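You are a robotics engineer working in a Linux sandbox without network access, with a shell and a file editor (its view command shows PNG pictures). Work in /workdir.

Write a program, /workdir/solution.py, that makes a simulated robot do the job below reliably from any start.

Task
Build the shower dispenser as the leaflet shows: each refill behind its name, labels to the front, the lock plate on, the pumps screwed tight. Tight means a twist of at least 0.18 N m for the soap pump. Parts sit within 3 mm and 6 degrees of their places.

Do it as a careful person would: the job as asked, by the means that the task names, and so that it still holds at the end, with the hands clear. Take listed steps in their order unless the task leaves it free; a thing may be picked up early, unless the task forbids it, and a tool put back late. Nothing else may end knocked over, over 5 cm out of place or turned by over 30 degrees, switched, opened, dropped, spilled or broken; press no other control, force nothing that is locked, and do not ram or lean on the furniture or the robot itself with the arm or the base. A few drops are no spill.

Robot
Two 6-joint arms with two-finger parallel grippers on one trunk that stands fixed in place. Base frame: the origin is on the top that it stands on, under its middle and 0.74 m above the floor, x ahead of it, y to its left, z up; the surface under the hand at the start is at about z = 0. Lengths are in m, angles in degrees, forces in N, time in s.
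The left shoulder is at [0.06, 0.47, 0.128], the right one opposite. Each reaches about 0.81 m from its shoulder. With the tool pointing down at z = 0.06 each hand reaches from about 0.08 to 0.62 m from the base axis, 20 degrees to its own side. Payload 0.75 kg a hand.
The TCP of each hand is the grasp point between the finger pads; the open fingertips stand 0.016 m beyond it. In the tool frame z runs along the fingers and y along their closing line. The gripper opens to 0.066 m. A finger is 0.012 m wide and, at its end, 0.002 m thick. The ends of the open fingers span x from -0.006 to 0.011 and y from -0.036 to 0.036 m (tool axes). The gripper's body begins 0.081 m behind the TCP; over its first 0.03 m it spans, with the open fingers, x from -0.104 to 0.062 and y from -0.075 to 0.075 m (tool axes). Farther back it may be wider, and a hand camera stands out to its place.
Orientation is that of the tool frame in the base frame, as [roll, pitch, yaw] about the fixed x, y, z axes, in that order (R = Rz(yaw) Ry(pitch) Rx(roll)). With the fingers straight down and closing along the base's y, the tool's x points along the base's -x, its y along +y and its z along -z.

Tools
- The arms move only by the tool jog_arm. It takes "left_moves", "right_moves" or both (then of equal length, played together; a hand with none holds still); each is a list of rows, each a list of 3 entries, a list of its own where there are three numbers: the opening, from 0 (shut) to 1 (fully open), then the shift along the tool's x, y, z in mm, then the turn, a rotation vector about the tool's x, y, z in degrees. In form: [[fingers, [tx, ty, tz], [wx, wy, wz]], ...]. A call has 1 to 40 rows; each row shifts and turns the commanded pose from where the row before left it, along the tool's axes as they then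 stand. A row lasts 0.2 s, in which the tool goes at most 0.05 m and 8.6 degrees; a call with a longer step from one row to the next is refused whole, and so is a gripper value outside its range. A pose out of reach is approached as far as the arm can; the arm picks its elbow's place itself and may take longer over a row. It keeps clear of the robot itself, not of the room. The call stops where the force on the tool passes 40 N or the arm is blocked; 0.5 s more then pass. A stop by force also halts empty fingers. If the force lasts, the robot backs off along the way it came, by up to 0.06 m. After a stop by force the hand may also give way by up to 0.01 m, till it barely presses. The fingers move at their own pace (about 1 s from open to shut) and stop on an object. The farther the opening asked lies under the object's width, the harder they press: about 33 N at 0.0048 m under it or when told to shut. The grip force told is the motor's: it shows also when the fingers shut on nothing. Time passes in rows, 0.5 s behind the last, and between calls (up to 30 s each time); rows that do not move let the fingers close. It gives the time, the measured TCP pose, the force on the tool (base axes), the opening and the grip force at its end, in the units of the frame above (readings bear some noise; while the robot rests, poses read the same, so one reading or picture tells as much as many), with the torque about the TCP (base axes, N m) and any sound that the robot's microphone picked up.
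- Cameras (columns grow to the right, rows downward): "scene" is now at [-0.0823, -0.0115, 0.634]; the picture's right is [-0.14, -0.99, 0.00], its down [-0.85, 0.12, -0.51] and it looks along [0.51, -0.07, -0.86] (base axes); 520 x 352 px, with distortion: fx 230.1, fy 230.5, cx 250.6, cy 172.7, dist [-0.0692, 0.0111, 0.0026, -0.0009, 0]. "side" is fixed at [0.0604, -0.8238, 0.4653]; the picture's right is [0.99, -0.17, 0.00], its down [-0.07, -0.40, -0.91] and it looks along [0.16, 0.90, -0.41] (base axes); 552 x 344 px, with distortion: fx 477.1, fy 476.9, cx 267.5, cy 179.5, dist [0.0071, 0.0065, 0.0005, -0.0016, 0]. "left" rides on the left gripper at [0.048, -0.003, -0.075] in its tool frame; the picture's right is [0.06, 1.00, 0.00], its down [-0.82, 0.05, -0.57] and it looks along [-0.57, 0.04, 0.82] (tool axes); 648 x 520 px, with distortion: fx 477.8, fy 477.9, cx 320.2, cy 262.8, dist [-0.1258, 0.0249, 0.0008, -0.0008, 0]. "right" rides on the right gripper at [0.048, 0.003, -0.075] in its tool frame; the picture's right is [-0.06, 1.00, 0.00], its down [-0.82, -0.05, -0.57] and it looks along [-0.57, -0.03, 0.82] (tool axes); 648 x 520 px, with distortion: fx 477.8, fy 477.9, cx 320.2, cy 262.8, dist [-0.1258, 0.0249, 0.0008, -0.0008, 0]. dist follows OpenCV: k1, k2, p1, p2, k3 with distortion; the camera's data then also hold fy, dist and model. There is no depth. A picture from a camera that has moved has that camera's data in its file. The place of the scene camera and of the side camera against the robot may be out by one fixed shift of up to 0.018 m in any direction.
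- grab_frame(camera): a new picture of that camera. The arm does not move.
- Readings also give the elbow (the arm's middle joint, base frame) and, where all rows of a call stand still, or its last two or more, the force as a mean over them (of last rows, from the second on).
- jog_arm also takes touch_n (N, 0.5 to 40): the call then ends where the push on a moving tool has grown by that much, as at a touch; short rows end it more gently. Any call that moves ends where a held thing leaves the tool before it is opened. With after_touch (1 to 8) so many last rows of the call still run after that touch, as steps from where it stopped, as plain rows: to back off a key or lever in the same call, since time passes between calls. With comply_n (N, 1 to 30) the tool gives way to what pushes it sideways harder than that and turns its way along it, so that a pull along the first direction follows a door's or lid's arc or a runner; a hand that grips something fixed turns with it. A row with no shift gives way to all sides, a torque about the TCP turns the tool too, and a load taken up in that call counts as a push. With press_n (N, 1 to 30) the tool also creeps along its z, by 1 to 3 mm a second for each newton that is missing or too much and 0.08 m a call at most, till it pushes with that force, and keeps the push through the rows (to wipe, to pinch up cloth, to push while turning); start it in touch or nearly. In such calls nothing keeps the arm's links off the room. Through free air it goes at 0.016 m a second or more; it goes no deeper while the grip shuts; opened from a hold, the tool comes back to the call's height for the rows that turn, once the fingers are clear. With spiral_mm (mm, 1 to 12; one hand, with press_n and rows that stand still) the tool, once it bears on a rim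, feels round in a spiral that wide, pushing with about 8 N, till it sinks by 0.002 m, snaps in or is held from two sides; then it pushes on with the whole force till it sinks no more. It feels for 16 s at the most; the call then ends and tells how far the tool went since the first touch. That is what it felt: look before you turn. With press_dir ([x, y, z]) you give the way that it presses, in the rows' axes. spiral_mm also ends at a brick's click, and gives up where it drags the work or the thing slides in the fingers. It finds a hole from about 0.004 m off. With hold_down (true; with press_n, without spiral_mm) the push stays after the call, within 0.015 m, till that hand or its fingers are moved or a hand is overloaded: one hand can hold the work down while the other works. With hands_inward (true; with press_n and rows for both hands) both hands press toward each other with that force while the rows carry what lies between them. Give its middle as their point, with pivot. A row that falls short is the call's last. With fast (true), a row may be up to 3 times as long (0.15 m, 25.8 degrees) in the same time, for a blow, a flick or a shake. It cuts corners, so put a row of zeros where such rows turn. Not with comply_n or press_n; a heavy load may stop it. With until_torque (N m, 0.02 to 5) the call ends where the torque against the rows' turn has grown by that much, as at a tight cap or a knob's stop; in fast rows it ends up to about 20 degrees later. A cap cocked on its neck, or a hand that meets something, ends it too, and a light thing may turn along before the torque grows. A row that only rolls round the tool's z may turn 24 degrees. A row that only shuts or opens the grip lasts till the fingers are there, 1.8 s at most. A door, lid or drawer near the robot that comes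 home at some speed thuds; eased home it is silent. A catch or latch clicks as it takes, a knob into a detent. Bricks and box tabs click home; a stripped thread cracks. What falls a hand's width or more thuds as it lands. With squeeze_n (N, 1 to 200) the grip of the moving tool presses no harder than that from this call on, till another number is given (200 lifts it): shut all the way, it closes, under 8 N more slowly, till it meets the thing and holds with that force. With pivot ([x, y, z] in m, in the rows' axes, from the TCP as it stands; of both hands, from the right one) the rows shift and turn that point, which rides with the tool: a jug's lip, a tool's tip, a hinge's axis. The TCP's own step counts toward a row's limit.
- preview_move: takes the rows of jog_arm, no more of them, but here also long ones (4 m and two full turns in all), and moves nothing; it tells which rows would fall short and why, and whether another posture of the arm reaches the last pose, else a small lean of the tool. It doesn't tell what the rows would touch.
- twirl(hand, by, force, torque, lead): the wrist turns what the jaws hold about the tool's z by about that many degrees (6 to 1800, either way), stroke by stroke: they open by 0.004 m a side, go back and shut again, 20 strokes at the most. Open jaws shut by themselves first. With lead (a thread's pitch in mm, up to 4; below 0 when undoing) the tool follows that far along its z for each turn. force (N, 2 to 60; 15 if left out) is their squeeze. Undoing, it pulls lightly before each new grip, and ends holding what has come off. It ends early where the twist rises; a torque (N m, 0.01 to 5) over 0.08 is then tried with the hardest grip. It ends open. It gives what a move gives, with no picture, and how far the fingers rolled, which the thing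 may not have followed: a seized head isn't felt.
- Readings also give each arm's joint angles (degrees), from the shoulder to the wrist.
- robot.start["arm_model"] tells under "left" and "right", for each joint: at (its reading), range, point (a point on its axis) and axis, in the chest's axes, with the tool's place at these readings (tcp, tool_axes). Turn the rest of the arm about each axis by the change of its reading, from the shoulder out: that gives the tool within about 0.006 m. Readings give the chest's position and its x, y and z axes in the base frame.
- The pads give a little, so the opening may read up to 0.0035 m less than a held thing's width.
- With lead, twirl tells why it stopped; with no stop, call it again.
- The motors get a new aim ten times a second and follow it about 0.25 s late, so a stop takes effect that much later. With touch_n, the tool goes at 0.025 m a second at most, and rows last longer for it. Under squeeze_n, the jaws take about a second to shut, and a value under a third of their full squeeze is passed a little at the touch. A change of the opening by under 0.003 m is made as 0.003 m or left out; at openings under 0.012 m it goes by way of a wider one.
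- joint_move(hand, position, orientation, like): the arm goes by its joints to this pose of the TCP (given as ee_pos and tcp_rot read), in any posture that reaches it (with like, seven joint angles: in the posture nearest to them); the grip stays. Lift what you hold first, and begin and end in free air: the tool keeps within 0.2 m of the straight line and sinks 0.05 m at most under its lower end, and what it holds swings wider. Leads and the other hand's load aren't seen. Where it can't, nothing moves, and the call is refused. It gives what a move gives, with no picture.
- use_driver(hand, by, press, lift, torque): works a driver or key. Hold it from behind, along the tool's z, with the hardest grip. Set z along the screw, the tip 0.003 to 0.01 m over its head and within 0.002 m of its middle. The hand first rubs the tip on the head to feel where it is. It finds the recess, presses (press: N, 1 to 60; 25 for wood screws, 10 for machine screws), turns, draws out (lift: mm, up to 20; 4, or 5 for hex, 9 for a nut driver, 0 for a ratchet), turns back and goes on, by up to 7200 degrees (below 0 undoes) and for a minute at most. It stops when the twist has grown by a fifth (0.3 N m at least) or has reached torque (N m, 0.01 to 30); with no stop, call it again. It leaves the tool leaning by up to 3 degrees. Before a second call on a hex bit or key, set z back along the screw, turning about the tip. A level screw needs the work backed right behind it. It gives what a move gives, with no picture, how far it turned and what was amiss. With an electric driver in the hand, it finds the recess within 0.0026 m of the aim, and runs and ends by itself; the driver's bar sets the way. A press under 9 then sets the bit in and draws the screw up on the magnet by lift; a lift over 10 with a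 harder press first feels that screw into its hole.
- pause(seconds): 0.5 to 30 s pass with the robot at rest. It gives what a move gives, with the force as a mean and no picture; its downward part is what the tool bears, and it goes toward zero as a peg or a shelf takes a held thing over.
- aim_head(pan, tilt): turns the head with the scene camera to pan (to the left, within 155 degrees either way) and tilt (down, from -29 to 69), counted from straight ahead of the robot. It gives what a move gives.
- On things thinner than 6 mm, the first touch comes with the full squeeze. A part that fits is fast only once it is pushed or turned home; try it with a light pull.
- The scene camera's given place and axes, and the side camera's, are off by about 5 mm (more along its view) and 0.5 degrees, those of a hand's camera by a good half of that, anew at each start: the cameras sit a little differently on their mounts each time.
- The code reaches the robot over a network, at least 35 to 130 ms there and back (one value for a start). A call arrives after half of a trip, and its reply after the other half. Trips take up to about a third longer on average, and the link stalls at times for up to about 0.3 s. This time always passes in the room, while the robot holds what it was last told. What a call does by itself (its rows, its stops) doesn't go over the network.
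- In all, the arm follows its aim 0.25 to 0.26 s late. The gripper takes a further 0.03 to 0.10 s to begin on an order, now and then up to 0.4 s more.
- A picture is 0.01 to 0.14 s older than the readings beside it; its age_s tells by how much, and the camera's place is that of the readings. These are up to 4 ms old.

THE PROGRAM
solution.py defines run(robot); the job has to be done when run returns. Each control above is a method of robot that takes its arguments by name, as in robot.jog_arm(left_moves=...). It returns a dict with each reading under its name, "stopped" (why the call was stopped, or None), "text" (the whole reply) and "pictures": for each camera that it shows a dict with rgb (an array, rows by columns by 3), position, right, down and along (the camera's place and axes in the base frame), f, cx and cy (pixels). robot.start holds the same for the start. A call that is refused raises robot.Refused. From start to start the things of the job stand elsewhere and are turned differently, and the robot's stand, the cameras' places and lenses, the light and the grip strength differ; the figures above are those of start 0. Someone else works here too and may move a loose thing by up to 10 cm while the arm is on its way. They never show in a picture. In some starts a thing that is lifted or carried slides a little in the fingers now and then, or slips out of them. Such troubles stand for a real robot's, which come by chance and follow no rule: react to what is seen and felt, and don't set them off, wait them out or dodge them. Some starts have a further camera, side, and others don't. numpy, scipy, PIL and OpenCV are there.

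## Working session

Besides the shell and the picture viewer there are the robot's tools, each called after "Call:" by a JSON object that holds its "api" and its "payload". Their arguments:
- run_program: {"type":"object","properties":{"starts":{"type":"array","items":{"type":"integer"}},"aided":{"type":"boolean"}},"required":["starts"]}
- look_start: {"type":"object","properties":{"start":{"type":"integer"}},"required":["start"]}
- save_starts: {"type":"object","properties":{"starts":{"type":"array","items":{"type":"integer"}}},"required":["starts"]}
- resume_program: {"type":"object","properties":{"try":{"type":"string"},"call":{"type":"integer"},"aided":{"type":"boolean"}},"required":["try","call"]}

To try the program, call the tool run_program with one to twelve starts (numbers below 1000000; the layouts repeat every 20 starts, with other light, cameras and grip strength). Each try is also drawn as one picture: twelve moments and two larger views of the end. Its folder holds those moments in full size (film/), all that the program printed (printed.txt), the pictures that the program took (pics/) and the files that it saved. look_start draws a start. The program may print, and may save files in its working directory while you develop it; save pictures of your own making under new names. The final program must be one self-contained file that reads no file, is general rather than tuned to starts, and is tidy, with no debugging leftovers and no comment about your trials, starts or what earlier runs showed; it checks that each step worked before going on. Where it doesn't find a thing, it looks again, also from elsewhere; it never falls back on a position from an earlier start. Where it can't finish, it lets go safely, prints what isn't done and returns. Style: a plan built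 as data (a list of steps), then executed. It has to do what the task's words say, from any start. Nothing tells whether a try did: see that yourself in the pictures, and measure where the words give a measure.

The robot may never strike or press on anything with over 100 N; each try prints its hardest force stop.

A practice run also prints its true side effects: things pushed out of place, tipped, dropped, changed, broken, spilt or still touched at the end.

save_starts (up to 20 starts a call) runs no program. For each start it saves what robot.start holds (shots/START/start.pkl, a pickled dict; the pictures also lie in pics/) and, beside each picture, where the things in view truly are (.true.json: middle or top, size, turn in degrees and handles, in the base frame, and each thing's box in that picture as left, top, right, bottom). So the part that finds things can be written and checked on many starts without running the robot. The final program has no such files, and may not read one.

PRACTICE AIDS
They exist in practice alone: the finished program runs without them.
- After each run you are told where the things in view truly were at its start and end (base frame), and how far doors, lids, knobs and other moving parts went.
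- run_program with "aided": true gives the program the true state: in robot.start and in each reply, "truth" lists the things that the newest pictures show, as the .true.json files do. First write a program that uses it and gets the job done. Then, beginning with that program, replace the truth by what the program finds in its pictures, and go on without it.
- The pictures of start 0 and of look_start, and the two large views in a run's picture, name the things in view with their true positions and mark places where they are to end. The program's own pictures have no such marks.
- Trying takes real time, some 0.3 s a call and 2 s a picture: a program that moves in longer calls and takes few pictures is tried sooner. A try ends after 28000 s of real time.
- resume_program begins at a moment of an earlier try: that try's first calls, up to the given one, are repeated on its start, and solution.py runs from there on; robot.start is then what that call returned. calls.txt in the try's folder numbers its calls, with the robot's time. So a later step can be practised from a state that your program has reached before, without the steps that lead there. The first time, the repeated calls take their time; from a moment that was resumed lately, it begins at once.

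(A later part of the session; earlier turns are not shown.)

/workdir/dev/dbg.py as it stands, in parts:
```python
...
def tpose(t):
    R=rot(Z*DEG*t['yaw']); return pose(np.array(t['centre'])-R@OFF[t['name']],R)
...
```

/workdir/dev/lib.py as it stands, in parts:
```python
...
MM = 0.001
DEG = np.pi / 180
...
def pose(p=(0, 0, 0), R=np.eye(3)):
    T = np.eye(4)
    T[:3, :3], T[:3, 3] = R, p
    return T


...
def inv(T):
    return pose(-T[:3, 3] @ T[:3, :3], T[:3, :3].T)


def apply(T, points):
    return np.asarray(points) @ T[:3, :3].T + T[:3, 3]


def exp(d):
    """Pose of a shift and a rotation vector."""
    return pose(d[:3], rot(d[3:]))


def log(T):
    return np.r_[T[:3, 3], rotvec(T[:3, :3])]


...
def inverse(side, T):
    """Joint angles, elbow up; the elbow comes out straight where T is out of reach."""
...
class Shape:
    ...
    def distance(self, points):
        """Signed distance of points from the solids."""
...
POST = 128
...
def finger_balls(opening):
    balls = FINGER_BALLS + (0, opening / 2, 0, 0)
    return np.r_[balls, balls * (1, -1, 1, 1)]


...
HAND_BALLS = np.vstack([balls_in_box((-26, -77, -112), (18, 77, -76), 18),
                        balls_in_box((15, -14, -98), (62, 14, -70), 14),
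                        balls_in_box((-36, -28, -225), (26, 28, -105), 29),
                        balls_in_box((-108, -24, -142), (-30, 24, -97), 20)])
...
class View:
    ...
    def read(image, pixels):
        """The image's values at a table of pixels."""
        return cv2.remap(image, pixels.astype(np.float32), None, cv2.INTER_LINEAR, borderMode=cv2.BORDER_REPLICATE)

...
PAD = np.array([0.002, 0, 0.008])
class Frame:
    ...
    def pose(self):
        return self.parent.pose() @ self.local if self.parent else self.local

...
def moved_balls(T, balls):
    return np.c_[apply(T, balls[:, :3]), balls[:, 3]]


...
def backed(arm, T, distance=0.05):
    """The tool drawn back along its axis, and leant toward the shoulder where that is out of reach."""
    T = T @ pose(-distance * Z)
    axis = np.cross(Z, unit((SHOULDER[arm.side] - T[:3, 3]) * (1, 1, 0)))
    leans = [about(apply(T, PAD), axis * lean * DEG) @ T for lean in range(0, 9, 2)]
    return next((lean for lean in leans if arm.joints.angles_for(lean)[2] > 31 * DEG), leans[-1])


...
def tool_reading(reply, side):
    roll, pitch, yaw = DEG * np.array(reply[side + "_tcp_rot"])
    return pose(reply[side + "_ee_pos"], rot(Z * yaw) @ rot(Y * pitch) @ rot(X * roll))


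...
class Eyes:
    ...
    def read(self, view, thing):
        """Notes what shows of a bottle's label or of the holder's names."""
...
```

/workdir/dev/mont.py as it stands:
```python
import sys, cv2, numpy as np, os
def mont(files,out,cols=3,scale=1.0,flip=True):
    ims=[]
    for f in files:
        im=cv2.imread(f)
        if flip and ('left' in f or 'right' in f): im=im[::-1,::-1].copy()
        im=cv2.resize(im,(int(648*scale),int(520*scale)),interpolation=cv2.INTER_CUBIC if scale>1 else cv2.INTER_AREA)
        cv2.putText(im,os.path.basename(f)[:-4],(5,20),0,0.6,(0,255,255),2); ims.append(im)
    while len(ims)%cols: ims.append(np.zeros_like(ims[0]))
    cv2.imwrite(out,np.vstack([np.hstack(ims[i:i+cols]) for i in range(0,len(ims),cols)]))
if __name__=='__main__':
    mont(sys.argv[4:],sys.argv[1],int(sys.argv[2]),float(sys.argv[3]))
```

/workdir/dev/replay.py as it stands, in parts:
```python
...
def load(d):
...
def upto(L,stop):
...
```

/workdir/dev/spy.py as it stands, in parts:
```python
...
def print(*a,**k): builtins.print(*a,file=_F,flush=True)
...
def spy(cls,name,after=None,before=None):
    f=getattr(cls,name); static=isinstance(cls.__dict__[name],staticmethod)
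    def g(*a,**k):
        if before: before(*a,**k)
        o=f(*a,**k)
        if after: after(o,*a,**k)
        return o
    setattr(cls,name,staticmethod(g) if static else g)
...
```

```bash
cd /workdir && sed -n '/^#164 /,/^#300/p' runs/019_start3/spy.txt | cut -c1-175 | head -48; grep -n -A14 '^#33[0-9].*stroke' runs/019_start1/spy.txt | cut -c1-330 | head -12; sed -n '/^#15[0-9] /,/^#175/p' runs/019_start15/spy.txt | cut -c1-170 | head -14
```

```text
#164   see *condi 0.70{-0.8 -1.3 -0.0 -0.3 t1/0} pump 0.68 pump  0.82 body  0.83 holde 0.78 lock  0.79
#164   set [-1.78  0.46  0.16  0.08 -0.81  0.18]
#164 t=253 cpu=47 STEP put the shampoo behind its name
#164  pick shampoo left tilt 20
#168   see *shamp 0.80{-0.6 -0.2 0.1 -0.6 t0/0}
#173   see *shamp 0.69{-0.6 -0.2 0.1 -0.6 t0/0}
#178   see *shamp 0.73{-0.8 -0.5 -0.0 0.6 t1/0}
#178   picked 0.0474 in hand [-0.01 -1.38  1.4  -0.87  0.02  0.14]
#178  set_down shampoo on holder [376.37 -25.23  13.79]
#182   see pump 0.78 *shamp 0.75{-0.4 -0.7 0.7 0.1 t0/1}
#188   see pump 0.77 *shamp 0.77{-0.5 0.2 0.2 0.5 t0/1} lock  0.91 body  0.49
#188   lower from [-0.45 -0.23 40.46  0.05  0.08 -0.05]
#200   lowered [-0.5   0.97 25.29  1.08  0.21  0.24] [4.1, -6.3, 9.5]
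#201   see pump 0.75 *shamp 0.74{-0.2 0.3 0.4 0.8 t1/2} body  0.60 pump  0.32
#208   see pump 0.80 *shamp 0.75{0.2 0.5 0.5 0.8 t0/1} body  0.60 lock  0.92 pump  0.28
#208   lower from [ 0.16  0.49 38.73 -0.04 -0.18  0.25]
#217   lowered [-0.07 -0.07 25.81  0.83  0.3  -0.15] [-2.8, 3.5, 3.8]
#218   see pump 0.75 *shamp 0.75{0.0 0.5 0.6 0.4 t1/2} body  0.60 pump  0.41
#220   see pump 0.79 *shamp 0.74{-0.6 0.2 0.9 -0.1 t0/1} body  0.60 lock  0.93
#220   lower from [-0.48 -0.8  41.11  0.31  0.05 -0.27]
#228   lowered [-1.19  1.55 25.71  1.01  0.38  0.1 ] [5.5, -5.0, 10.2]
#229   see pump 0.78 *shamp 0.76{-0.7 -0.2 0.6 0.3 t1/2} body  0.65 pump  0.35
#237   see pump 0.82 *shamp 0.76{-0.0 0.0 0.7 0.6 t0/1} lock  0.93 body  0.65 pump  0.29
#237   lower from [ 1.01  0.73 37.95 -0.25  0.02  0.45]
#246   lowered [-0.32  0.11 25.39  0.58  0.35 -0.06] [-7.2, 11.7, 3.6]
#247   see pump 0.78 *shamp 0.77{-0.2 0.4 1.3 0.1 t1/1} body  0.63 pump  0.40
#250   see pump 0.81 *shamp 0.78{0.1 -0.0 0.6 0.7 t0/1} body  0.62 lock  0.93
#250   lower from [-2.12  0.28 40.88  0.    0.05  0.05]
#256   lowered [-1.28  1.97 25.87  1.03  0.38  0.15] [4.6, -6.2, 7.6]
#257   see pump 0.76 *shamp 0.76{-0.5 -0.4 0.6 -0.1 t1/2} body  0.62 pump  0.32
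#264   see pump 0.81 *shamp 0.75{0.1 0.2 1.0 -0.0 t0/1} body  0.63 lock  0.93
#264   lower from [ 0.78  0.12 39.24  0.13  0.02  0.3 ]
#273   lowered [-0.96  2.17 25.69  1.34  0.73 -0.31] [6.9, -9.7, 6.4]
#274   see pump 0.76 *shamp 0.75{-0.5 -0.1 0.5 0.4 t2/2} body  0.60 pump  0.33
put the shampoo behind its name: the shampoo doesn't go in
#279  set_down shampoo on holder [376.   -24.8   13.75]
#282   see pump 0.80 *shamp 0.77{-0.3 0.1 1.3 -0.1 t0/1} body  0.77 lock  0.95
#287   see pump 0.80 *shamp 0.76{-0.4 0.6 0.4 0.5 t0/1} lock  0.94 body  0.60 pump  0.33
#287   lower from [ 0.58  0.93 39.63  0.35 -0.22 -0.23]
#295   lowered [-0.25  1.49 25.77  1.08  0.36 -0.08] [1.5, -4.0, 7.9]
#296   see pump 0.79 *shamp 0.77{-0.0 0.3 0.6 0.7 t1/2} body  0.66 pump  0.30
#301   see pump 0.80 *shamp 0.76{-0.3 -0.1 0.7 0.7 t0/1} body  0.64 lock  0.94 pump  0.27
#301   lower from [ 0.26  1.31 39.95 -0.01  0.02 -0.02]
#308   lowered [-1.86  0.81 25.96  1.24  0.64  0.53] [6.4, -6.9, 6.5]
#309   see pump 0.78 *shamp 0.76{-0.8 0.4 0.5 0.3 t1/2} body  0.70 pump  0.34
#314   see pump 0.83 *shamp 0.76{0.1 0.4 0.4 0.1 t0/1} body  0.64 lock  0.94
#314   lower from [-1.07  0.1  39.7   0.09 -0.16 -0.16]
#321   lowered [-0.56  2.93 26.08  1.56  0.5  -0.1 ] [3.1, -5.4, 2.9]
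141:#333   stroke ['right'] now 606 guess 607 z 33.2 tight False []
142-#337   see *pump 0.81{-1.1 -3.7 0.1 -0.5 t0/0} lock  0.63
143-  # 340 jog_arm STOP stopped in row 2 (right hand): the force on the tool passed its limit at 40 N (the readings are from after the stop); the commanded pose is now the measured one
144-screw the body wash pump tight: stopped in row 2 (right hand): the force on the tool passed its limit at 40 N (the readings are from after the stop); the commanded pose is now the measured one
145-#346   see *pump 0.83{-1.1 -3.6 0.0 -0.4 t0/0} lock  0.69
146-#355   see *pump 0.82{-1.4 -3.7 0.3 0.1 t0/0} lock  0.77
147-#355   stroke ['right'] now 699 guess 700 z 32.2 tight False []
148-#357   see *pump 0.81{-1.3 -3.6 0.3 0.3 t0/0} lock  0.85
149-#380   see *pump 0.81{-2.0 -3.4 0.1 0.2 t0/0} lock  0.80
150-#380   stroke ['right'] now 729 guess 728 z 32.0 tight True [0.12, 0.11, 0.12, 0.14, 0.13, 0.08, 0.08, 0.09, 0.12, 0.11, 0.17, 0.38, 0.52]
151-#380 t=560 cpu=71 STEP set a pump on the conditioner
152-#380  pick pump right tilt 10
#156   lowered [-0.63  0.5  -0.33  0.27  0.08 -0.  ] [0.4, 0.5, 14.4]
#157   see *body  0.80{-4.7 4.6 0.4 0.8 t1/0} *holde 0.71{-4.6 4.3 -0.0 0.7 t0/0}
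#160   see holde 0.84 *body  0.83{-4.4 4.7 0.2 0.7 t0/0}
#160   set [-0.56 -0.11  0.19  0.11 -0.06  0.01]
#160 t=261 cpu=47 STEP see the shampoo label in front
#165   see holde 0.65 *shamp 0.89{-2.8 4.1 0.3 0.1 t0/0} lock  0.97 pump  0.78 pump 0.76 condi 0.91 pump 0.21
#165 t=274 cpu=47 STEP see the conditioner label in front
#167   see holde 0.65 *condi 0.84{-3.9 4.1 0.0 0.4 t0/0} shamp 0.71 lock  0.96 pump  0.76 body  0.90
#167 t=276 cpu=48 STEP see the body wash label in front
#169   see holde 0.57 pump  0.50 *body  0.82{-9.3 1.4 -3.0 -1.4 t1/0} condi 0.74 shamp 0.71 pump 0.74
#169  pick body wash left tilt 0
#174   see lock  0.93 condi 0.92 *body  0.85{-4.7 4.7 0.3 0.7 t0/0} holde 0.70 shamp 0.81
#177   see *body  0.81{-4.6 4.7 0.1 0.7 t0/0} holde 0.61 condi 0.87 lock  0.89
#181   see *body  0.71{-4.9 4.8 0.8 0.7 t0/0} condi 0.88 holde 0.61
```

```bash
cd /workdir && python - <<'E'
import sys,glob; sys.path.insert(0,'dev')
from mont import mont
d='runs/019_start3/'
mont([d+f'v{n:03d}.jpg' for n in (164,188,201)]+['runs/019_start15/v169.jpg','runs/019_start1/v337.jpg']+sorted(glob.glob(d+'v82*.jpg'))[-1:],'/tmp/m.png',3,1,False)
E
sed -n '/^#809 /,/^#850/p' runs/019_start3/spy.txt | cut -c1-175 | head -22
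```

```text
#809   see holde 0.87 *body  0.91{-1.5 0.5 -0.1 -0.6 t1/0} condi 0.72
#809 t=1010 cpu=85 STEP see the conditioner label in front
#809 t=1010 cpu=85 STEP see the shampoo label in front
#809 t=1010 cpu=85 STEP put the lock plate on
#809  pick lock plate right tilt 0
#815   see *lock  0.71{-1.0 0.4 0.1 -0.1 t0/0}
#820   see *lock  0.75{-1.1 0.5 0.1 -0.1 t0/0}
#826   see *lock  0.73{-1.2 0.4 -0.2 -0.2 t0/0}
#826   picked 0.0415 in hand [-0.21 -0.11  0.53 -0.39 -0.07  0.03]
#826  set_down lock plate on holder [ 383.59 -101.28  113.29]
  # 829 jog_arm STOP stopped in row 3 (right hand): the held thing left the tool; the commanded pose is now the measured one
put the lock plate on: stopped in row 3 (right hand): the held thing left the tool; the commanded pose is now the measured one
#834   detect lock plate 0.45 ('holder', array([ 383.59, -101.28,  113.29]))
#836   see holde 0.73 pump  0.75 pump 0.72 pump 0.76 pump 0.87 shamp 0.53 body  0.51 condi 0.55
#836   detect lock plate 0.57 ('holder', array([ 384.14, -101.11,  113.19]))
#838   see holde 0.65 pump  0.75 pump 0.81 pump 0.78 pump 0.85 shamp 0.51 body  0.48 condi 0.52
#838   detect lock plate 0.55 ('holder', array([ 383.79, -101.11,  113.15]))
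#840   see 
#840   detect lock plate 0.07 (None, array([506., 152.,   0.]))
#842   see holde 0.84
#842   detect lock plate 0.31 (None, array([302., -88.,  16.]))
#844   see holde 0.48 shamp 0.59 condi 0.67
```

View /tmp/m.png

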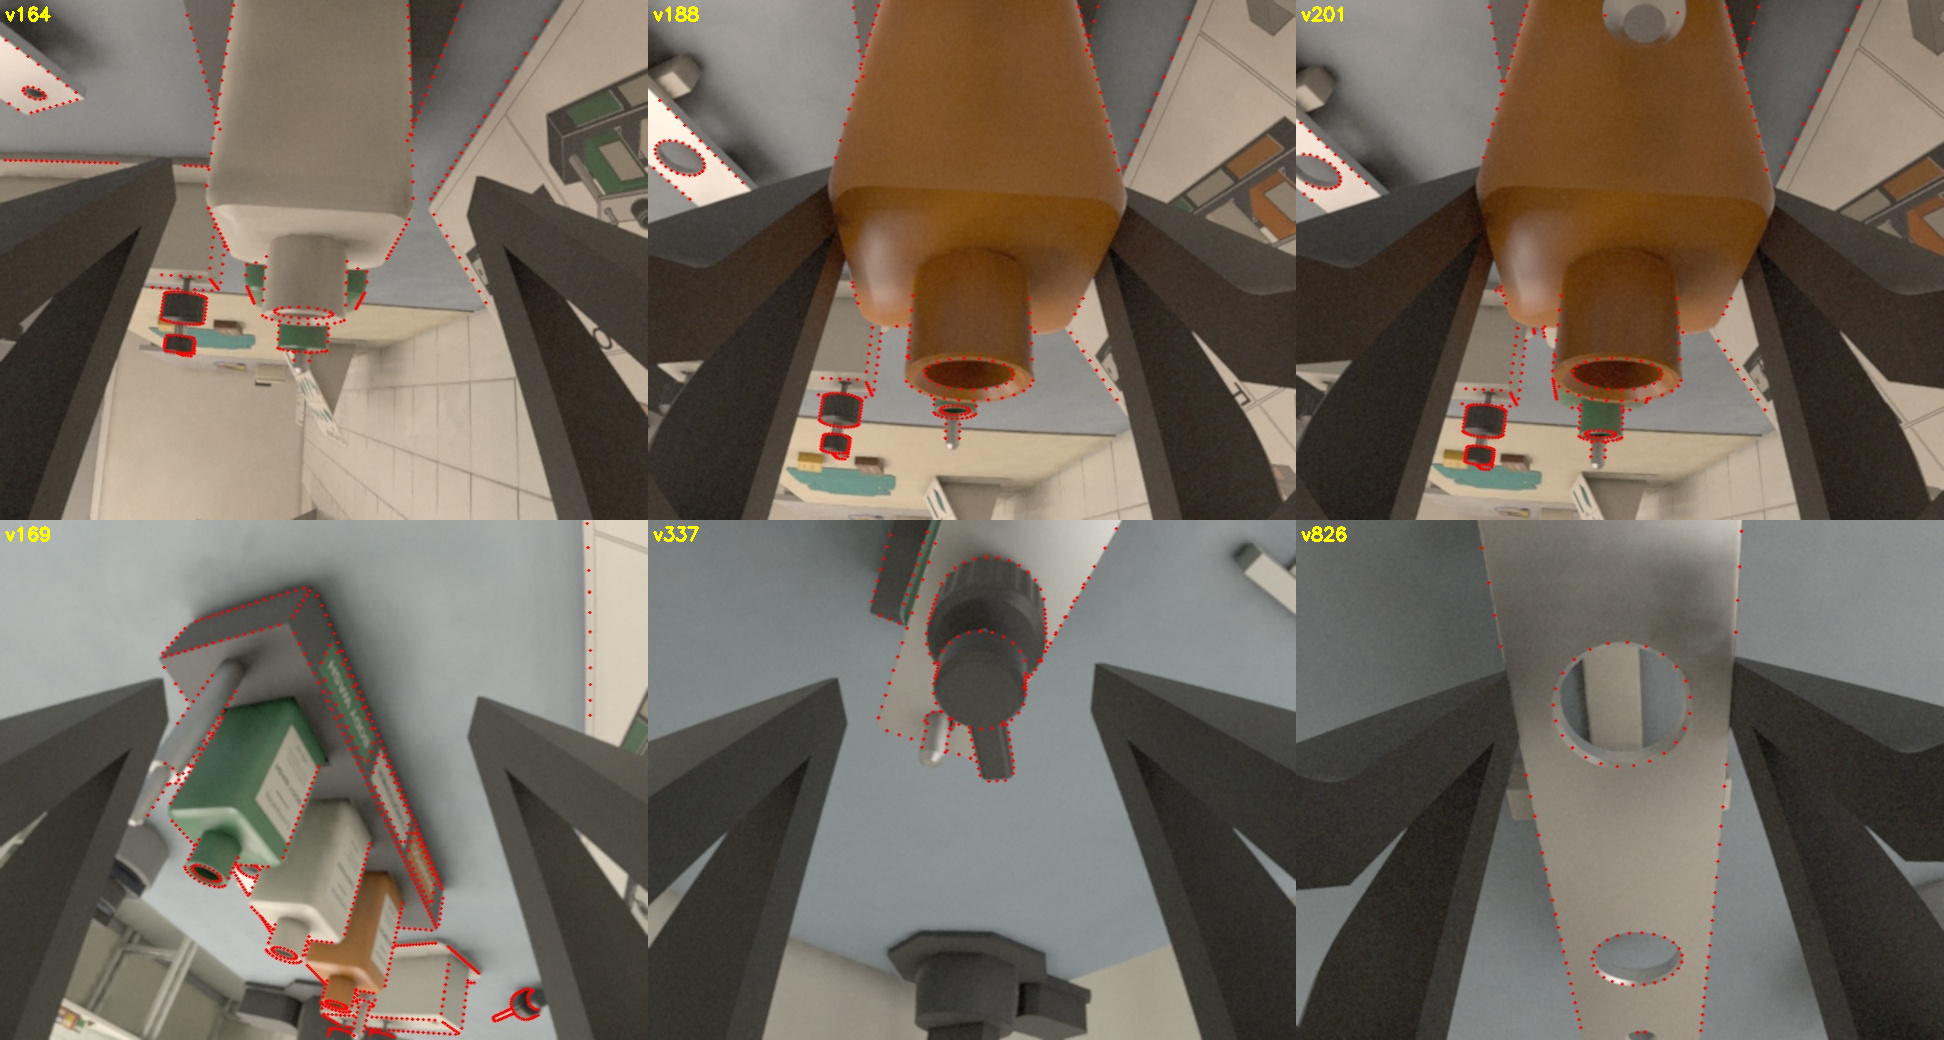

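```bash
cd /workdir && cat > /tmp/a.py <<'E'
exec(open('/workdir/dev/replay.py').read())
L=pickle.load(open('runs/019_start3/log.pkl','rb'))
last=None
for i,(n,k,o) in enumerate(L):
    if n!='grab_frame': continue
    tr={t['name']:t for t in o.get('truth',[])}
    h=tr.get('dispenser holder')
    if h and (last is None or h['centre']!=last['centre'] or h['yaw']!=last['yaw']): print(i,'holder',h['centre'],h['yaw']); last=h
    s=tr.get('shampoo refill')
    if s and last and 185<i<330 and s['centre'][2]<.105: print('     ',i,'sh',apply(inv(tpose(last)),s['centre'])/MM,s['yaw'],s['tilt'])
E
python /tmp/a.py | head -50; sed -n '/^#125 /,/^#164/p' runs/019_start3/spy.txt | cut -c1-175 | tail -12
```

```text
6 holder [0.385, -0.108, 0.07] -85.0
164 holder [0.384, -0.101, 0.07] -84.0
      201 sh [-75.32   0.88  99.  ] -85.0 2
      218 sh [-76.42  -0.01  99.  ] -85.0 2
      229 sh [-74.22   1.77  99.  ] -84.0 2
      247 sh [-77.41   0.09  98.  ] -85.0 1
      257 sh [-75.32   0.88  99.  ] -84.0 2
      274 sh [-75.22   1.87  99.  ] -85.0 2
      296 sh [-75.43  -0.12  99.  ] -85.0 2
      309 sh [-76.21   1.98  99.  ] -84.0 2
      322 sh [-73.33   0.67  99.  ] -84.0 2
#125  pick conditioner left tilt 40
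#128   see *condi 0.67{-0.3 0.4 0.0 -0.1 t0/0} lock  0.99
#133   see *condi 0.82{-0.3 0.4 0.1 -0.0 t0/0} lock  0.97
#138   see *condi 0.86{-0.2 -0.1 0.3 -0.4 t1/0}
#138   picked 0.0474 in hand [ 0.23  0.09  0.19  0.1  -0.8  -0.07]
#138  set_down conditioner on holder [ 384.51 -108.31   13.87]
#142   see *condi 0.77{-1.3 -1.0 3.0 -0.4 t0/1} pump  0.97
#147   see *condi 0.78{-0.7 -1.5 2.8 -0.2 t0/1} pump  0.96
#147   lower from [ 1.35 -0.3  38.98 -0.04 -0.11  0.11]
#160   lowered [ 1.5   0.63  2.59  0.29 -0.84 -0.1 ] [3.1, -3.2, 8.3]
#161   see *condi 0.76{-0.1 -0.7 0.1 -0.1 t1/0} pump 0.55
#164   see *condi 0.70{-0.8 -1.3 -0.0 -0.3 t1/0} pump 0.68 pump  0.82 body  0.83 holde 0.78 lock  0.79
```

```bash
cd /workdir && cat > dev/tr.py <<'E'
# trace of tool readings: python dev/tr.py 019_start3 from to
exec(open('/workdir/dev/replay.py').read())
L=pickle.load(open(glob.glob('/workdir/runs/'+sys.argv[1])[0]+'/log.pkl','rb'))
for i in range(int(sys.argv[2]),int(sys.argv[3])+1):
    n,k,o=L[i]
    if n=='jog_arm':
        s='left' if 'left_moves' in k else 'right'; T=tool_reading(o,s); rows=k[s+'_moves']
        c=np.eye(4)
        for r in rows: c=c@exp(np.r_[np.array(r[1])*MM,np.array(r[2])*DEG])
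        print(i,s[0],len(rows),'cmd',(T[:3,:3]@c[:3,3]/MM).round(1),'pad',(apply(T,PAD)/MM).round(1),o[s+'_tcp_rot'],'F',o[s+'_ft_force'],'op',o[s+'_opening'],(o['stopped'] or '')[:40])
    elif n=='grab_frame':
        print(i,k['camera'],[(t['name'][:5],t['centre'],t['yaw'],t['tilt']) for t in o.get('truth',[]) if any(x in t['name'] for x in sys.argv[4:])])
E
python dev/tr.py 019_start3 143 164 holder condi; python dev/tr.py 019_start1 334 343
```

```text
143 scene [('dispe', [0.385, -0.108, 0.07], -85.0, 0), ('condi', [0.389, -0.107, 0.111], -85.0, 1)]
144 l 2 cmd [-8.  -3.6 11.1] pad [ 386.2 -107.   116.8] [177.7, 37.3, 91.0] F [10.5, -13.9, -1.7] op 0.0474 
145 l 2 cmd [ 1.  -2.4 10.6] pad [ 386.2 -107.3  119.8] [177.5, 37.5, 90.9] F [1.7, -2.9, -6.1] op 0.0474 
146 l 2 cmd [6.1 2.8 3.4] pad [ 386.5 -108.2  124.4] [177.8, 38.2, 91.3] F [3.8, -5.4, -3.7] op 0.0474 
147 left [('dispe', [0.385, -0.108, 0.07], -85.0, 0), ('condi', [0.385, -0.108, 0.11], -85.0, 1)]
148 l 3 cmd [-0.8  2.  -9.6] pad [ 387.5 -106.6  123.5] [177.8, 38.6, 91.1] F [6.3, -11.0, -1.6] op 0.0474 
149 l 3 cmd [-3.4 -4.7 -9.5] pad [ 389.5 -108.9  128.5] [177.0, 39.1, 91.1] F [0.4, -0.8, -0.4] op 0.0474 
150 l 3 cmd [-1.8  1.2 -3.8] pad [ 387.3 -107.1  124.7] [177.8, 38.2, 91.4] F [-3.6, 6.4, -2.0] op 0.0474 
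151 l 3 cmd [-0.8  0.3 -6.3] pad [ 386.9 -107.8  119.9] [177.9, 38.1, 91.4] F [-5.4, 6.2, -2.0] op 0.0474 
152 l 3 cmd [ 4.7  2.7 -3.8] pad [ 386.9 -108.2  116.1] [177.8, 38.2, 91.2] F [2.9, -4.0, 0.4] op 0.0474 
153 l 3 cmd [ 0.   0.3 -3.8] pad [ 386.8 -108.   112.3] [177.8, 38.3, 91.3] F [1.5, -3.2, 1.8] op 0.0474 
154 l 3 cmd [ 0.1  0.3 -5.1] pad [ 386.9 -108.3  110.8] [177.7, 38.5, 91.0] F [1.6, -1.8, 0.9] op 0.0474 
155 l 3 cmd [-0.1  0.7 -2.7] pad [ 386.6 -107.8  105.7] [177.7, 38.4, 91.1] F [1.3, -2.9, 0.0] op 0.0474 
156 l 3 cmd [ 0.1  0.2 -3.8] pad [ 386.3 -107.4  103.1] [177.7, 38.5, 91.0] F [1.9, -2.6, 0.6] op 0.0474 
157 l 4 cmd [ 0.1  0.1 -6.7] pad [ 386.6 -107.5   98.1] [177.6, 38.6, 91.0] F [1.0, -1.8, 1.0] op 0.0474 
158 l 4 cmd [-0.1  0.3 -5. ] pad [ 386.3 -107.2   92.5] [177.5, 38.6, 90.9] F [0.1, -0.2, 0.6] op 0.0474 
159 l 4 cmd [-0.1  0.1 -5.6] pad [ 386.9 -108.1   88.4] [177.5, 38.9, 91.0] F [2.7, -1.7, 5.1] op 0.0474 
160 l 4 cmd [ 0.   1.5 -4.6] pad [ 386.8 -108.    88.2] [177.4, 39.1, 90.7] F [3.1, -3.2, 8.3] op 0.0474 
161 left [('dispe', [0.385, -0.108, 0.07], -85.0, 0), ('condi', [0.386, -0.108, 0.074], -85.0, 0)]
162 l 2 cmd [0. 0. 0.] pad [ 387.6 -107.3   86.5] [177.3, 38.8, 91.0] F [0.1, -0.8, 3.0] op 0.0654 
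163 l 6 cmd [-1.4 34.  41.5] pad [385.6 -72.2 111.8] [178.0, 37.8, 91.2] F [7.7, -10.2, -0.9] op 0.0654 
164 left [('dispe', [0.384, -0.101, 0.07], -84.0, 0), ('condi', [0.385, -0.101, 0.074], -84.0, 0)]
334 r 4 cmd [-14.6 -25.6  43.9] pad [348.4  -7.8 224.4] [171.4, 9.1, 160.7] F [7.8, 14.5, 5.8] op 0.0487 
335 r 22 cmd [-7.8 13.6  6. ] pad [360.6 -15.7 231.1] [-173.7, 15.6, -54.5] F [0.5, 1.9, -0.3] op 0.0487 
336 r 3 cmd [ 21.1  23.3 -48. ] pad [378.9   5.2 187. ] [-173.4, 15.5, -54.4] F [-10.3, -13.0, -5.4] op 0.0487 
337 right []
338 r 2 cmd [-4.4  1.5  0.5] pad [379.3   4.9 188.3] [-173.5, 15.3, -54.2] F [-9.9, -13.8, -5.3] op 0.0487 
339 r 6 cmd [ -8.4   3.2 -50.3] pad [375.3  12.  139.5] [-179.6, 13.0, -56.3] F [-3.9, -6.1, -0.7] op 0.0487 
340 r 2 cmd [-2.5 -0.9  5.1] pad [374.2  13.3 134. ] [-179.8, 12.9, -56.3] F [6.8, 9.1, 3.1] op 0.0487 stopped in row 2 (right hand): the force
341 r 5 cmd [  3.1 -11.2  42.6] pad [379.8   6.8 168.7] [-175.1, 15.0, -55.6] F [8.3, 11.2, 1.8] op 0.0487 
342 r 7 cmd [-43.2 -48.8 108.7] pad [339.5 -45.2 280.6] [-174.1, 15.1, -55.1] F [8.0, 6.6, 4.0] op 0.0487 
343 r 18 cmd [-299.   135.4   88.6] pad [ 328.8 -384.2  275.4] [176.1, 1.6, -169.7] F [6.3, 1.5, 3.1] op 0.0487 
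```

```bash
cd /workdir && cat > /tmp/a.py <<'E'
exec(open('/workdir/dev/replay.py').read())
import re
for d in sorted(glob.glob('runs/019*'))+['runs/018_start0']:
    L=pickle.load(open(d+'/log.pkl','rb')); f=d+'/spy.txt' if '019' in d else d+'/printed.txt'
    on=False; out=''
    for l in open(f):
        if 'set_down pump on' in l and 'stand' not in l:
            print(out); out=d[-7:]+' '; P=np.array([float(x) for x in l.split('[')[1].strip(' ]\n').split()])*MM; on=True; k=0
        if on and any(x in l for x in (' lowered ','  set [',' stroke ')) and k<5:
            i=int(l.split()[0][1:])+(' lowered ' in l); k+=1
            ts=[t for t in L[i][2].get('truth',[]) if t['name']=='soap pump']
            t=min(ts,key=lambda t:np.linalg.norm(np.array(t['centre'])[:2]-P[:2]))
            out+='| z%.0f t%d y%.0f '%(t['centre'][2]/MM,t['tilt'],t['yaw'])
            if ' lowered ' in l: out+=l.split('lowered')[1].strip()
            if ' stroke ' in l: out+='now'+l.split('now')[1].split()[0]
    print(out)
E
python /tmp/a.py | cut -c1-230
```

```text
_start1 | z110 t1 y113 [ 1.5  -1.67 -0.59 -0.47 -0.38 -0.1 ] [0.4, 4.2, 10.9]| z110 t0 y113 | z109 t0 y-44 now158| z107 t0 y158 now315| z106 t0 y-6 now480
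_start1 | z110 t0 y112 [ 0.53 -1.53 -1.09 -0.79 -0.31  0.22] [3.8, 4.7, 11.4]| z110 t0 y112 | z108 t0 y157 now315| z106 t0 y-166 now638| z105 t0 y132 now699
_start1 | z110 t0 y113 [ 0.28 -0.54 -0.49 -0.61 -0.08  0.29] [-0.5, 2.2, 12.5]| z110 t0 y113 | z107 t0 y159 now314| z105 t0 y-170 now643| z104 t0 y133 now699

start15 | z110 t0 y95 [ 2.03 -0.31  0.43 -0.21 -0.98 -0.14] [2.0, 11.3, 3.0]| z110 t0 y95 | z108 t0 y-160 now255| z105 t0 y-121 now576| z104 t0 y115 now700
start15 | z110 t0 y96 [ 0.87 -0.34  0.13 -0.51 -0.47  0.36] [4.2, 9.5, 5.4]| z110 t0 y96 | z108 t0 y-167 now262| z105 t0 y-128 now583| z104 t0 y115 now700
start15 | z110 t0 y96 [-0.06  0.81  0.28  0.13 -0.15  0.43] [-1.5, -1.3, 0.0]| z110 t0 y96 | z108 t0 y140 now316| z105 t0 y178 now637| z104 t0 y115 now701

_start2 | z110 t0 y-60 [-0.11  2.95  0.45  1.04  0.23  0.05] [1.0, 4.3, 8.0]| z110 t0 y-60 | z107 t0 y-22 now322| z105 t0 y16 now644| z104 t0 y-40 now699
_start2 | z110 t0 y-60 [-0.    0.93  1.38  0.69  0.36  0.09] [-0.4, 1.0, 11.3]| z110 t0 y-60 | z107 t0 y-21 now321| z105 t0 y16 now644| z104 t0 y-39 now698
_start2 | z110 t0 y-61 [ 0.18  0.89 -0.99  0.35  0.07 -0.11] [2.2, 2.8, 11.3]| z110 t0 y-61 | z107 t0 y-24 now324| z105 t0 y14 now646| z104 t0 y-40 now699

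_start3 | z110 t1 y-76 [-0.14  2.5   1.9   1.19  0.68  0.45] [4.2, 5.8, 8.8]| z110 t0 y-76 | z107 t0 y-37 now320| z105 t0 y1 now643| z104 t0 y-56 now699
_start3 | z110 t0 y-77 [ 0.82  1.69 -0.99  0.84  0.22 -0.22] [2.0, -1.3, 7.5]| z110 t0 y-77 | z109 t0 y-46 now330| z106 t0 y-16 now659| z106 t0 y-57 now699
_start3 | z110 t0 y-76 [-0.23  2.31 -0.58  1.22  0.34 -0.02] [2.0, -0.1, 12.2]| z110 t0 y-76 | z107 t0 y-46 now331| z105 t0 y-16 now660| z104 t0 y-55 now699

_start0 | z110 t0 y82 [ 1.38 -0.84  0.62 -0.24 -0.57 -0.31] [1.0, 2.1, 11.2]| z110 t0 y82 | z107 t0 y126 now316| z105 t0 y164 now638| z104 t0 y107 now695
_start0 | z110 t0 y82 [-0.35 -0.89 -0.22 -0.3  -0.02  0.18] [0.4, 0.7, 13.4]| z110 t0 y82 | z107 t0 y120 now324| z105 t0 y150 now652| z104 t0 y107 now695
_start0 | z110 t0 y82 [ 0.47 -0.81 -1.35 -0.41 -0.25 -0.  ] [-1.4, 0.2, 15.5]| z110 t0 y82 | z107 t0 y127 now316| z105 t0 y166 now636| z104 t0 y107 now694
```

```bash
cd /workdir && cat > /tmp/a.py <<'E'
exec(open('/workdir/dev/replay.py').read())
L=load('019_start3')
job=upto(L,161); arm=job.arms[0]; b=arm.load(); T=arm.pose(); H=job.room.holder
for dd in (0,.0125,.025,.0375,.05):
    P=backed(arm,T,dd); B=moved_balls(P,np.r_[finger_balls(.066),HAND_BALLS]); g=H.shape.distance(apply(inv(H.pose()),B[:,:3]))-B[:,3]; i=g.argmin()
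    print(dd,g[i]/MM,np.r_[finger_balls(.066),HAND_BALLS][i]/MM, 'post top in tool',[apply(inv(P)@H.pose(),(x*MM,0,.137))/MM for x in (-POST,)])
E
python /tmp/a.py; ls runs/019_start3/film | head -20
```

```text
replay ends at 162 jog_arm
0 16.79570682028539 [ 48.   0. -84.  14.] post top in tool [array([  71.45,   -0.84, -110.11])]
0.0125 9.205372707002471 [ 48.   0. -84.  14.] post top in tool [array([ 71.45,  -0.84, -97.61])]
0.025 6.475017003712976 [ 48.   0. -84.  14.] post top in tool [array([ 71.45,  -0.84, -85.11])]
0.0375 10.74663413621414 [ 48.   0. -84.  14.] post top in tool [array([ 71.45,  -0.84, -72.61])]
0.05 19.39319863337129 [ 48.   0. -84.  14.] post top in tool [array([ 71.45,  -0.84, -60.11])]
00_0s.png
01_101s.png
02_174s.png
03_283s.png
04_500s.png
05_649s.png
06_891s.png
07_1066s.png
08_1267s.png
09_1386s.png
10_1588s.png
11_1743s.png
```

```bash
cd /workdir && cat > /tmp/a.py <<'E'
exec(open('/workdir/dev/replay.py').read())
for d in ('019_start3','019_start15'):
  L=pickle.load(open('runs/'+d+'/log.pkl','rb'))
  n=0
  for i in range(2,len(L)-2):
    if L[i][0]!='jog_arm' or L[i+1][0]!='jog_arm': continue
    s='left' if 'left_moves' in L[i][1] else 'right'
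    rows=L[i][1][s+'_moves']; prev=[o for _,_,o in L[:i] if s+'_opening' in o][-1]
    if rows[0][0]>0 and not any(rows[0][1]) and L[i][2][s+'_opening']-prev[s+'_opening']>.01 and prev[s+'_finger_force']>10 and s+'_moves' in L[i+1][1]:
        T0=tool_reading(L[i][2],s); c=T0.copy()
        for r in L[i+1][1][s+'_moves']: c=c@exp(np.r_[np.array(r[1])*MM,np.array(r[2])*DEG])
        T1=tool_reading(L[i+1][2],s); n+=1
        if n<14: print(d[-2:],i,s[0],'w%.0f'%(prev[s+'_opening']/MM),'open jump',((apply(T0,PAD)-apply(tool_reading(prev,s),PAD))/MM).round(1),'miss',((apply(T1,PAD)-apply(c,PAD))/MM).round(1),((inverse(s,c)-inverse(s,T1))/DEG).round(1),'q',(inverse(s,T0)/DEG).round(0)[1:3])
E
python /tmp/a.py; python - <<'E'
import pickle
L=pickle.load(open('/workdir/runs/019_start3/log.pkl','rb'))
print(L[162][2]['text'][:600])
E
```

```text
t3 72 r w47 open jump [-0.1  0.3  0.3] miss [ -4.1  -1.8 -19.7] [-0.1 -1.3 -2.  -0.2  1.6  0.9] q [ 12. 105.]
t3 98 l w47 open jump [ 0.1 -0.2 -3.1] miss [-2.6  1.9 -5.5] [ 0.1 -0.9 -0.3 -0.  -0.4  0. ] q [-15. 136.]
t3 123 l w47 open jump [-0.9  0.4 -5.9] miss [-3.7  1.4 -6.1] [ 0.3 -0.3 -1.  -0.   0.3 -0.2] q [-17. 135.]
t3 162 l w47 open jump [ 0.8  0.6 -1.7] miss [ -0.    0.4 -15.6] [-0.  -1.3 -0.2  0.2  0.2 -0.5] q [45. 55.]
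t3 378 l w47 open jump [ 0.8  0.6 -2.2] miss [-1.2  5.1 -6.9] [-0.4 -1.  -0.8 -0.3  0.   0.2] q [ -3. 126.]
t3 610 l w47 open jump [ 0.1  0.2 -3.1] miss [-2.1  3.8 -7.2] [-0.2 -1.  -0.8 -0.1  0.1  0.7] q [ -2. 124.]
t3 802 l w47 open jump [ 1.  -2.5 -3.9] miss [ -8.2  -3.2 -14.3] [ 0.7 -1.  -1.   0.6  0.7 -0.3] q [31. 76.]
t3 884 r w30 open jump [-3.  -0.4 -3.3] miss [ -1.4  -1.3 -16.3] [-0.1 -1.3 -0.7  0.2 -0.2 -0.5] q [26. 73.]
t3 898 r w29 open jump [ 0.6  1.1 -4. ] miss [-1.6 -0.6 -4.6] [-0.1 -0.7  0.4  0.  -0.8 -0. ] q [44. 40.]
t3 912 r w29 open jump [ 0.2  0.1 -1.2] miss [-1.9 -0.2 -9.9] [-0.2 -0.7 -0.5  0.1 -0.2 -0.2] q [43. 40.]
t3 928 r w30 open jump [-0.5  1.6  2.7] miss [  0.    1.3 -11.6] [-0.  -1.1 -0.1 -0.1  0.  -0. ] q [45. 34.]
t3 953 r w29 open jump [-0.6  0.7 -0.1] miss [ 0.6 -0.2 -2. ] [ 0.  -0.4  0.3  0.1 -0.3 -0. ] q [45. 36.]
t3 991 r w30 open jump [ 0.2 -0.3  0.1] miss [-3.4 -0.3 -8.8] [-0.2 -0.1 -1.5 -0.2  0.6  0.1] q [26. 67.]
15 85 l w48 open jump [ 0.5 -0.6 -2.4] miss [ -6.6   0.7 -19.8] [ 0.6 -1.1 -1.5 -0.1  0.6  0.3] q [35. 63.]
15 121 l w48 open jump [-0.9  0.1 -4.8] miss [ -3.8   2.  -17.9] [ 0.3 -1.4 -1.1 -0.   0.3  0.6] q [26. 79.]
15 158 l w48 open jump [ 1.8  0.3 -5.2] miss [ -3.4   3.6 -13.7] [-0.  -1.  -1.2  0.2  0.2 -0.2] q [  9. 105.]
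15 197 l w48 open jump [-0.1  0.4 -7.1] miss [ -2.7   1.7 -12. ] [ 0.2 -1.2 -0.6 -0.1 -0.1  0.1] q [14. 97.]
15 233 l w42 open jump [-1.4  0.9 -5.4] miss [ -3.5   1.3 -14.9] [ 0.3 -1.2 -0.9 -0.1 -0.1  0.3] q [25. 74.]
15 269 r w30 open jump [-0.2 -1.  -0.2] miss [ 6.6 -0.9 -7.1] [ 0.5 -0.6 -0.3  0.6  0.5 -0. ] q [37. 59.]
15 283 l w30 open jump [0.3 0.9 0.3] miss [ 0.1  2.2 -5.9] [-0.1 -0.2 -0.8 -0.2  0.3  0.1] q [11. 92.]
15 295 l w30 open jump [0.5 0.8 0.1] miss [-3.5  1.7 -5.7] [ 0.2 -0.2 -0.7  0.1 -0.2 -0.2] q [11. 92.]
15 306 l w30 open jump [-1.   0.8  0.1] miss [-3.4  1.3 -5.9] [ 0.2  0.  -1.1  0.1  0.4 -0.1] q [11. 91.]
15 328 l w29 open jump [-0.6  0.9 -0.4] miss [-2.4  1.2 -5.5] [ 0.2 -0.2 -0.8 -0.1  0.1 -0.6] q [11. 92.]
15 366 r w29 open jump [-0.3 -0.1 -0. ] miss [  0.6  -1.5 -12.7] [ 0.1 -0.5 -1.3 -0.   0.8 -0. ] q [29. 66.]
15 379 l w30 open jump [1.7 0.6 0. ] miss [-0.5  2.7 -1.2] [-0.1  0.2 -0.5 -0.1 -0.3  0.2] q [24. 72.]
15 392 l w30 open jump [0.1 0.4 0.1] miss [-1.   2.1 -6.8] [-0.1 -0.1 -1.2  0.1  0.4 -0.5] q [24. 72.]
time_s: 251.5
left_ee_pos: [0.3872, -0.1039, 0.094]
left_tcp_rot: [177.3, 38.8, 91.0]
left_ft_force: [0.1, -0.8, 3.0]
left_mean force: [0.37, -0.03, 3.17]
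left_ft_torque: [0.12, 0.06, -0.02]
left_opening: 0.0654
left_finger_force: 0.2
left_joint angles: [54.9, 44.6, 0.0, 55.0, 24.7, 48.2, -44.5]
left_elbow: [0.2061, 0.2631, 0.2999]
right_ee_pos: [0.3329, -0.3915, 0.2759]
right_tcp_rot: [-179.1, -0.2, -167.7]
right_ft_force: [-0.2, -0.7, 0.6]
right_mean force: [-0.25, 0.28, -0.03]
right_ft_torque: [0.02, -0.02, -0.01]
right_opening: 0.0654
right_finger_force: 0.0
right_joint angles: [16.6, -13.
```

```bash
cd /workdir && cat > /tmp/a.py <<'E'
exec(open('/workdir/dev/replay.py').read())
L=pickle.load(open('runs/019_start2/log.pkl','rb'))
s='left'; c=tool_reading(L[0][2],s)
for i,(n,k,o) in enumerate(L):
    if n=='jog_arm' and s+'_moves' in k:
        for r in k[s+'_moves']: c=c@exp(np.r_[np.array(r[1])*MM,np.array(r[2])*DEG])
        T=tool_reading(o,s)
        if 36<i<135 and (len(k[s+'_moves'])>5 or 84<i<96 or 122<i): print(i,len(k[s+'_moves']),'%.0f'%(o[s+'_opening']/MM),((inverse(s,c)-inverse(s,T))/DEG).round(1),((T[:3,3]-c[:3,3])/MM).round(0))
E
python /tmp/a.py
```

```text
39 12 66 [ 0.2  0.4 -0.1 -0.4 -0.1 -0.3] [-1.  1.  1.]
49 7 48 [-0.2 -0.9 -0.3 -0.5 -0.3 -0.5] [ 3.  1. -6.]
50 17 48 [-0.2 -0.3 -0.2 -0.1 -0.5 -0.5] [ 2.  2. -6.]
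51 6 48 [-0.2 -0.4  1.  -0.5 -0.7  0.3] [4. 1. 2.]
85 4 48 [-0.2 -0.1  0.5 -0.7 -0.5  0.5] [4. 1. 1.]
86 4 48 [-0.2 -0.1  0.5 -0.7 -0.5  0.7] [3. 1. 1.]
87 4 48 [-0.2  0.2  0.9 -0.7 -0.8  0.7] [4. 0. 7.]
89 2 66 [-0.2  0.2  0.7 -0.7 -0.9  0.7] [3. 1. 5.]
90 6 66 [ 0.2 -1.5  0.9 -0.1 -0.5 -0.1] [ -1.  -3. -11.]
92 5 66 [ 0.3 -0.2  0.3 -0.5 -0.6  0. ] [-1.  0. -1.]
93 14 66 [ 0.5  0.1 -0.1  0.2  0.3  0.8] [-2. -3. -0.]
94 5 66 [-0.3  0.8  0.2  0.2  0.1 -0.5] [ 1. -1.  5.]
105 6 48 [ 0.1  0.1 -1.1  0.3  0.5  0.1] [-3.  0. -5.]
106 16 48 [ 0.2 -0.9  1.2 -0.4 -1.   0.3] [-1. -1. -2.]
123 3 48 [-0.2 -2.4  1.7 -0.1 -0.9 -0.6] [  3.  -1. -14.]
124 4 48 [-0.2 -2.5  1.9 -0.1 -1.  -0.3] [  3.  -1. -14.]
125 4 48 [-0.3 -2.3  1.4 -0.1 -0.7 -0.2] [  3.  -0. -15.]
126 4 48 [-0.3 -1.3  1.2 -0.1 -0.7 -0.4] [ 3. -0. -6.]
128 2 66 [-0.3 -1.1  0.7 -0.2 -0.  -0.2] [ 4. -0. -7.]
129 6 66 [-0.2 -1.2  2.1 -0.4 -1.3  0. ] [ 4.  0. -0.]
131 3 66 [-0.2 -3.   3.7 -0.4 -1.7 -0.1] [ 4. -4. -9.]
132 16 66 [ 0.1 -0.4  0.1  0.2  0.3 -0.5] [ 0. -2. -3.]
133 4 66 [-0.2  0.4  0.3  0.3  0.2 -0.1] [ 2. -1.  4.]
```

```bash
cd /workdir && python dev/tr.py 019_start3 821 834 lock | cut -c1-170; python - <<'E'
import pickle
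L=pickle.load(open('/workdir/runs/019_start3/log.pkl','rb'))
print(L[829][2]['text'][:420]); print([[round(x,1) for x in r[1]] for r in L[829][1]['right_moves']])
E
```

```text
821 r 3 cmd [ -2.6   0.5 -31.9] pad [199.4 -66.8  23.5] [-178.5, -0.3, -64.1] F [1.0, 0.6, 2.3] op 0.0595 
822 r 2 cmd [-1.4  0.4  7.2] pad [197.5 -68.2  21.3] [-178.7, -0.4, -64.2] F [2.8, 7.3, -2.0] op 0.0595 
823 r 2 cmd [-0.4 -0.7  1.1] pad [197.2 -68.9  22.7] [-178.6, -0.3, -64.2] F [4.5, 7.9, -2.2] op 0.0595 
824 r 2 cmd [0. 0. 0.] pad [197.1 -69.2  22.7] [-178.6, -0.3, -64.2] F [1.7, 4.4, -0.3] op 0.0415 
825 r 4 cmd [ 0.8  3.7 33.5] pad [195.3 -72.   50.5] [-178.9, -0.7, -64.3] F [-0.1, -0.9, -5.9] op 0.0415 
826 right [('lock ', [0.196, -0.075, 0.047], -62.0, 0)]
827 r 7 cmd [  0.9  -3.6 147.4] pad [193.  -77.3 195.4] [-179.2, -0.9, -64.6] F [-0.2, -0.3, -5.6] op 0.0415 
828 r 30 cmd [-167.    97.8  -12.4] pad [ 379.9 -100.1  202.2] [178.2, -0.5, 93.5] F [-7.2, -8.8, -6.4] op 0.0415 
829 r 3 cmd [  4.4  -1.5 -48.7] pad [386.4 -99.8 158.1] [178.3, 0.0, 92.9] F [-2.5, -1.5, 0.5] op 0.0164 stopped in row 3 (right hand): the held 
830 r 4 cmd [ 0.8  1.  27.7] pad [ 385.1 -101.2  184. ] [178.5, 0.3, 92.7] F [-7.0, -6.6, -3.8] op 0.0 
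831 r 5 cmd [ -9.2 -10.1  84.5] pad [ 375.6 -111.6  271.3] [178.7, 0.3, 92.6] F [-8.9, -9.6, -8.7] op 0.0 
832 r 17 cmd [284.5   1.9  10.7] pad [ 329.5 -393.7  275.7] [-179.7, 0.9, -168.1] F [5.1, 2.4, 4.3] op 0.0 
833 r 2 cmd [ 0.8  6.7 -7.8] pad [ 328.9 -388.3  271.9] [-179.3, 0.6, -167.5] F [0.9, -1.0, 2.0] op 0.0 
834 scene [('lock ', [0.384, -0.101, 0.117], 96.0, 0)]
time_s: 1047.9
left_ee_pos: [0.3308, 0.3905, 0.277]
left_tcp_rot: [178.7, -1.0, 162.5]
left_ft_force: [-0.6, 0.8, -0.8]
left_ft_torque: [0.0, 0.06, -0.06]
left_opening: 0.0654
left_finger_force: 0.1
left_joint angles: [17.3, -13.3, 0.0, 95.1, -1.3, 99.3, -0.4]
left_elbow: [0.0488, 0.4729, 0.434]
right_ee_pos: [0.3863, -0.1018, 0.1661]
right_tcp_rot: [178.3, 0.0, 92.9]
right_ft_force: [-2.5, -1.5, 0.5]
right_ft_torque
[[-1.8, 3.0, 28.3], [0.4, 0.1, 20.5], [0, 0, 0]]
```

```bash
cd /workdir && sed -n '/^#37 /,/^#50/p' runs/019_start1/spy.txt | cut -c1-175 | head -14; grep -n 'detect pump stand' runs/019_start1/spy.txt; python dev/tr.py 019_start1 1 50 stand | grep scene;  sed -n '/^#74 /,/^#125/p' runs/019_start3/spy.txt | grep -v '  see' | cut -c1-175
```

```text
#37   see holde 0.84 lock  0.83 pump  0.61 *condi 0.87{-1.4 -3.6 0.0 0.2 t0/0} shamp 0.87 pump 0.79 pump 0.52 pump 0.74
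 signs {0: {-80: 'conditioner', 0: 'conditioner', 80: 'conditioner'}, 3.141592653589793: {-80: 'body wash', 0: 'conditioner', 80: 'shampoo'}} ink {'shampoo': {0: [0.0], 1: [0.
#37 t=88 cpu=31 STEP put the shampoo behind its name
#37  pick shampoo left tilt 0
#41   see *shamp 0.87{-1.0 -4.2 -0.1 -0.3 t0/0} condi 0.88
#42   detect pump stand 0.81 (None, array([ 235., -335.,    0.]))
put the shampoo behind its name: the pump stand has been moved
#47   detect pump stand 0.81 (None, array([ 235., -335.,    0.]))
#47  pick shampoo left tilt 0
#50   see *shamp 0.88{-0.9 -4.2 -0.0 -0.3 t0/0} condi 0.89
5:#6   detect pump stand 0.76 (None, array([ 235., -335.,    0.]))
37:#42   detect pump stand 0.81 (None, array([ 235., -335.,    0.]))
39:#47   detect pump stand 0.81 (None, array([ 235., -335.,    0.]))
6 scene [('pump ', [0.238, -0.331, 0.037], -101.0, 0)]
42 scene [('pump ', [0.238, -0.331, 0.037], -101.0, 0)]
47 scene [('pump ', [0.238, -0.331, 0.037], -101.0, 0)]
#74   set [ 0.47 -1.   -0.16 -1.28 -0.06 -0.11]
#74 t=141 cpu=33 STEP put the conditioner behind its name
#74  pick conditioner left tilt 0
#88   picked 0.0474 in hand [ 0.96 -0.19  2.45 -0.12 -0.14 -0.19]
#88  set_down conditioner on None [240. 320.   0.]
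#92   lower from [ 0.16 -0.66 12.82  0.2  -0.   -0.54]
#96   lowered [-0.07 -1.17  0.35  0.01 -0.04 -0.39] [-1.5, 1.1, 12.0]
#100   set [-0.14 -0.38  0.02  0.01  0.01 -0.32]
#100  pick conditioner left tilt 0
#109   picked 0.0474 in hand [ 0.23 -0.7   2.58 -0.49  0.06 -0.2 ]
#109  set_down conditioner on None [240. 320.   0.]
#117   lower from [ 1.05  0.36 13.86 -0.01  0.02 -1.07]
#121   lowered [-0.5   1.3   0.4   0.16  0.02  0.2 ] [-1.5, 0.2, 16.1]
```

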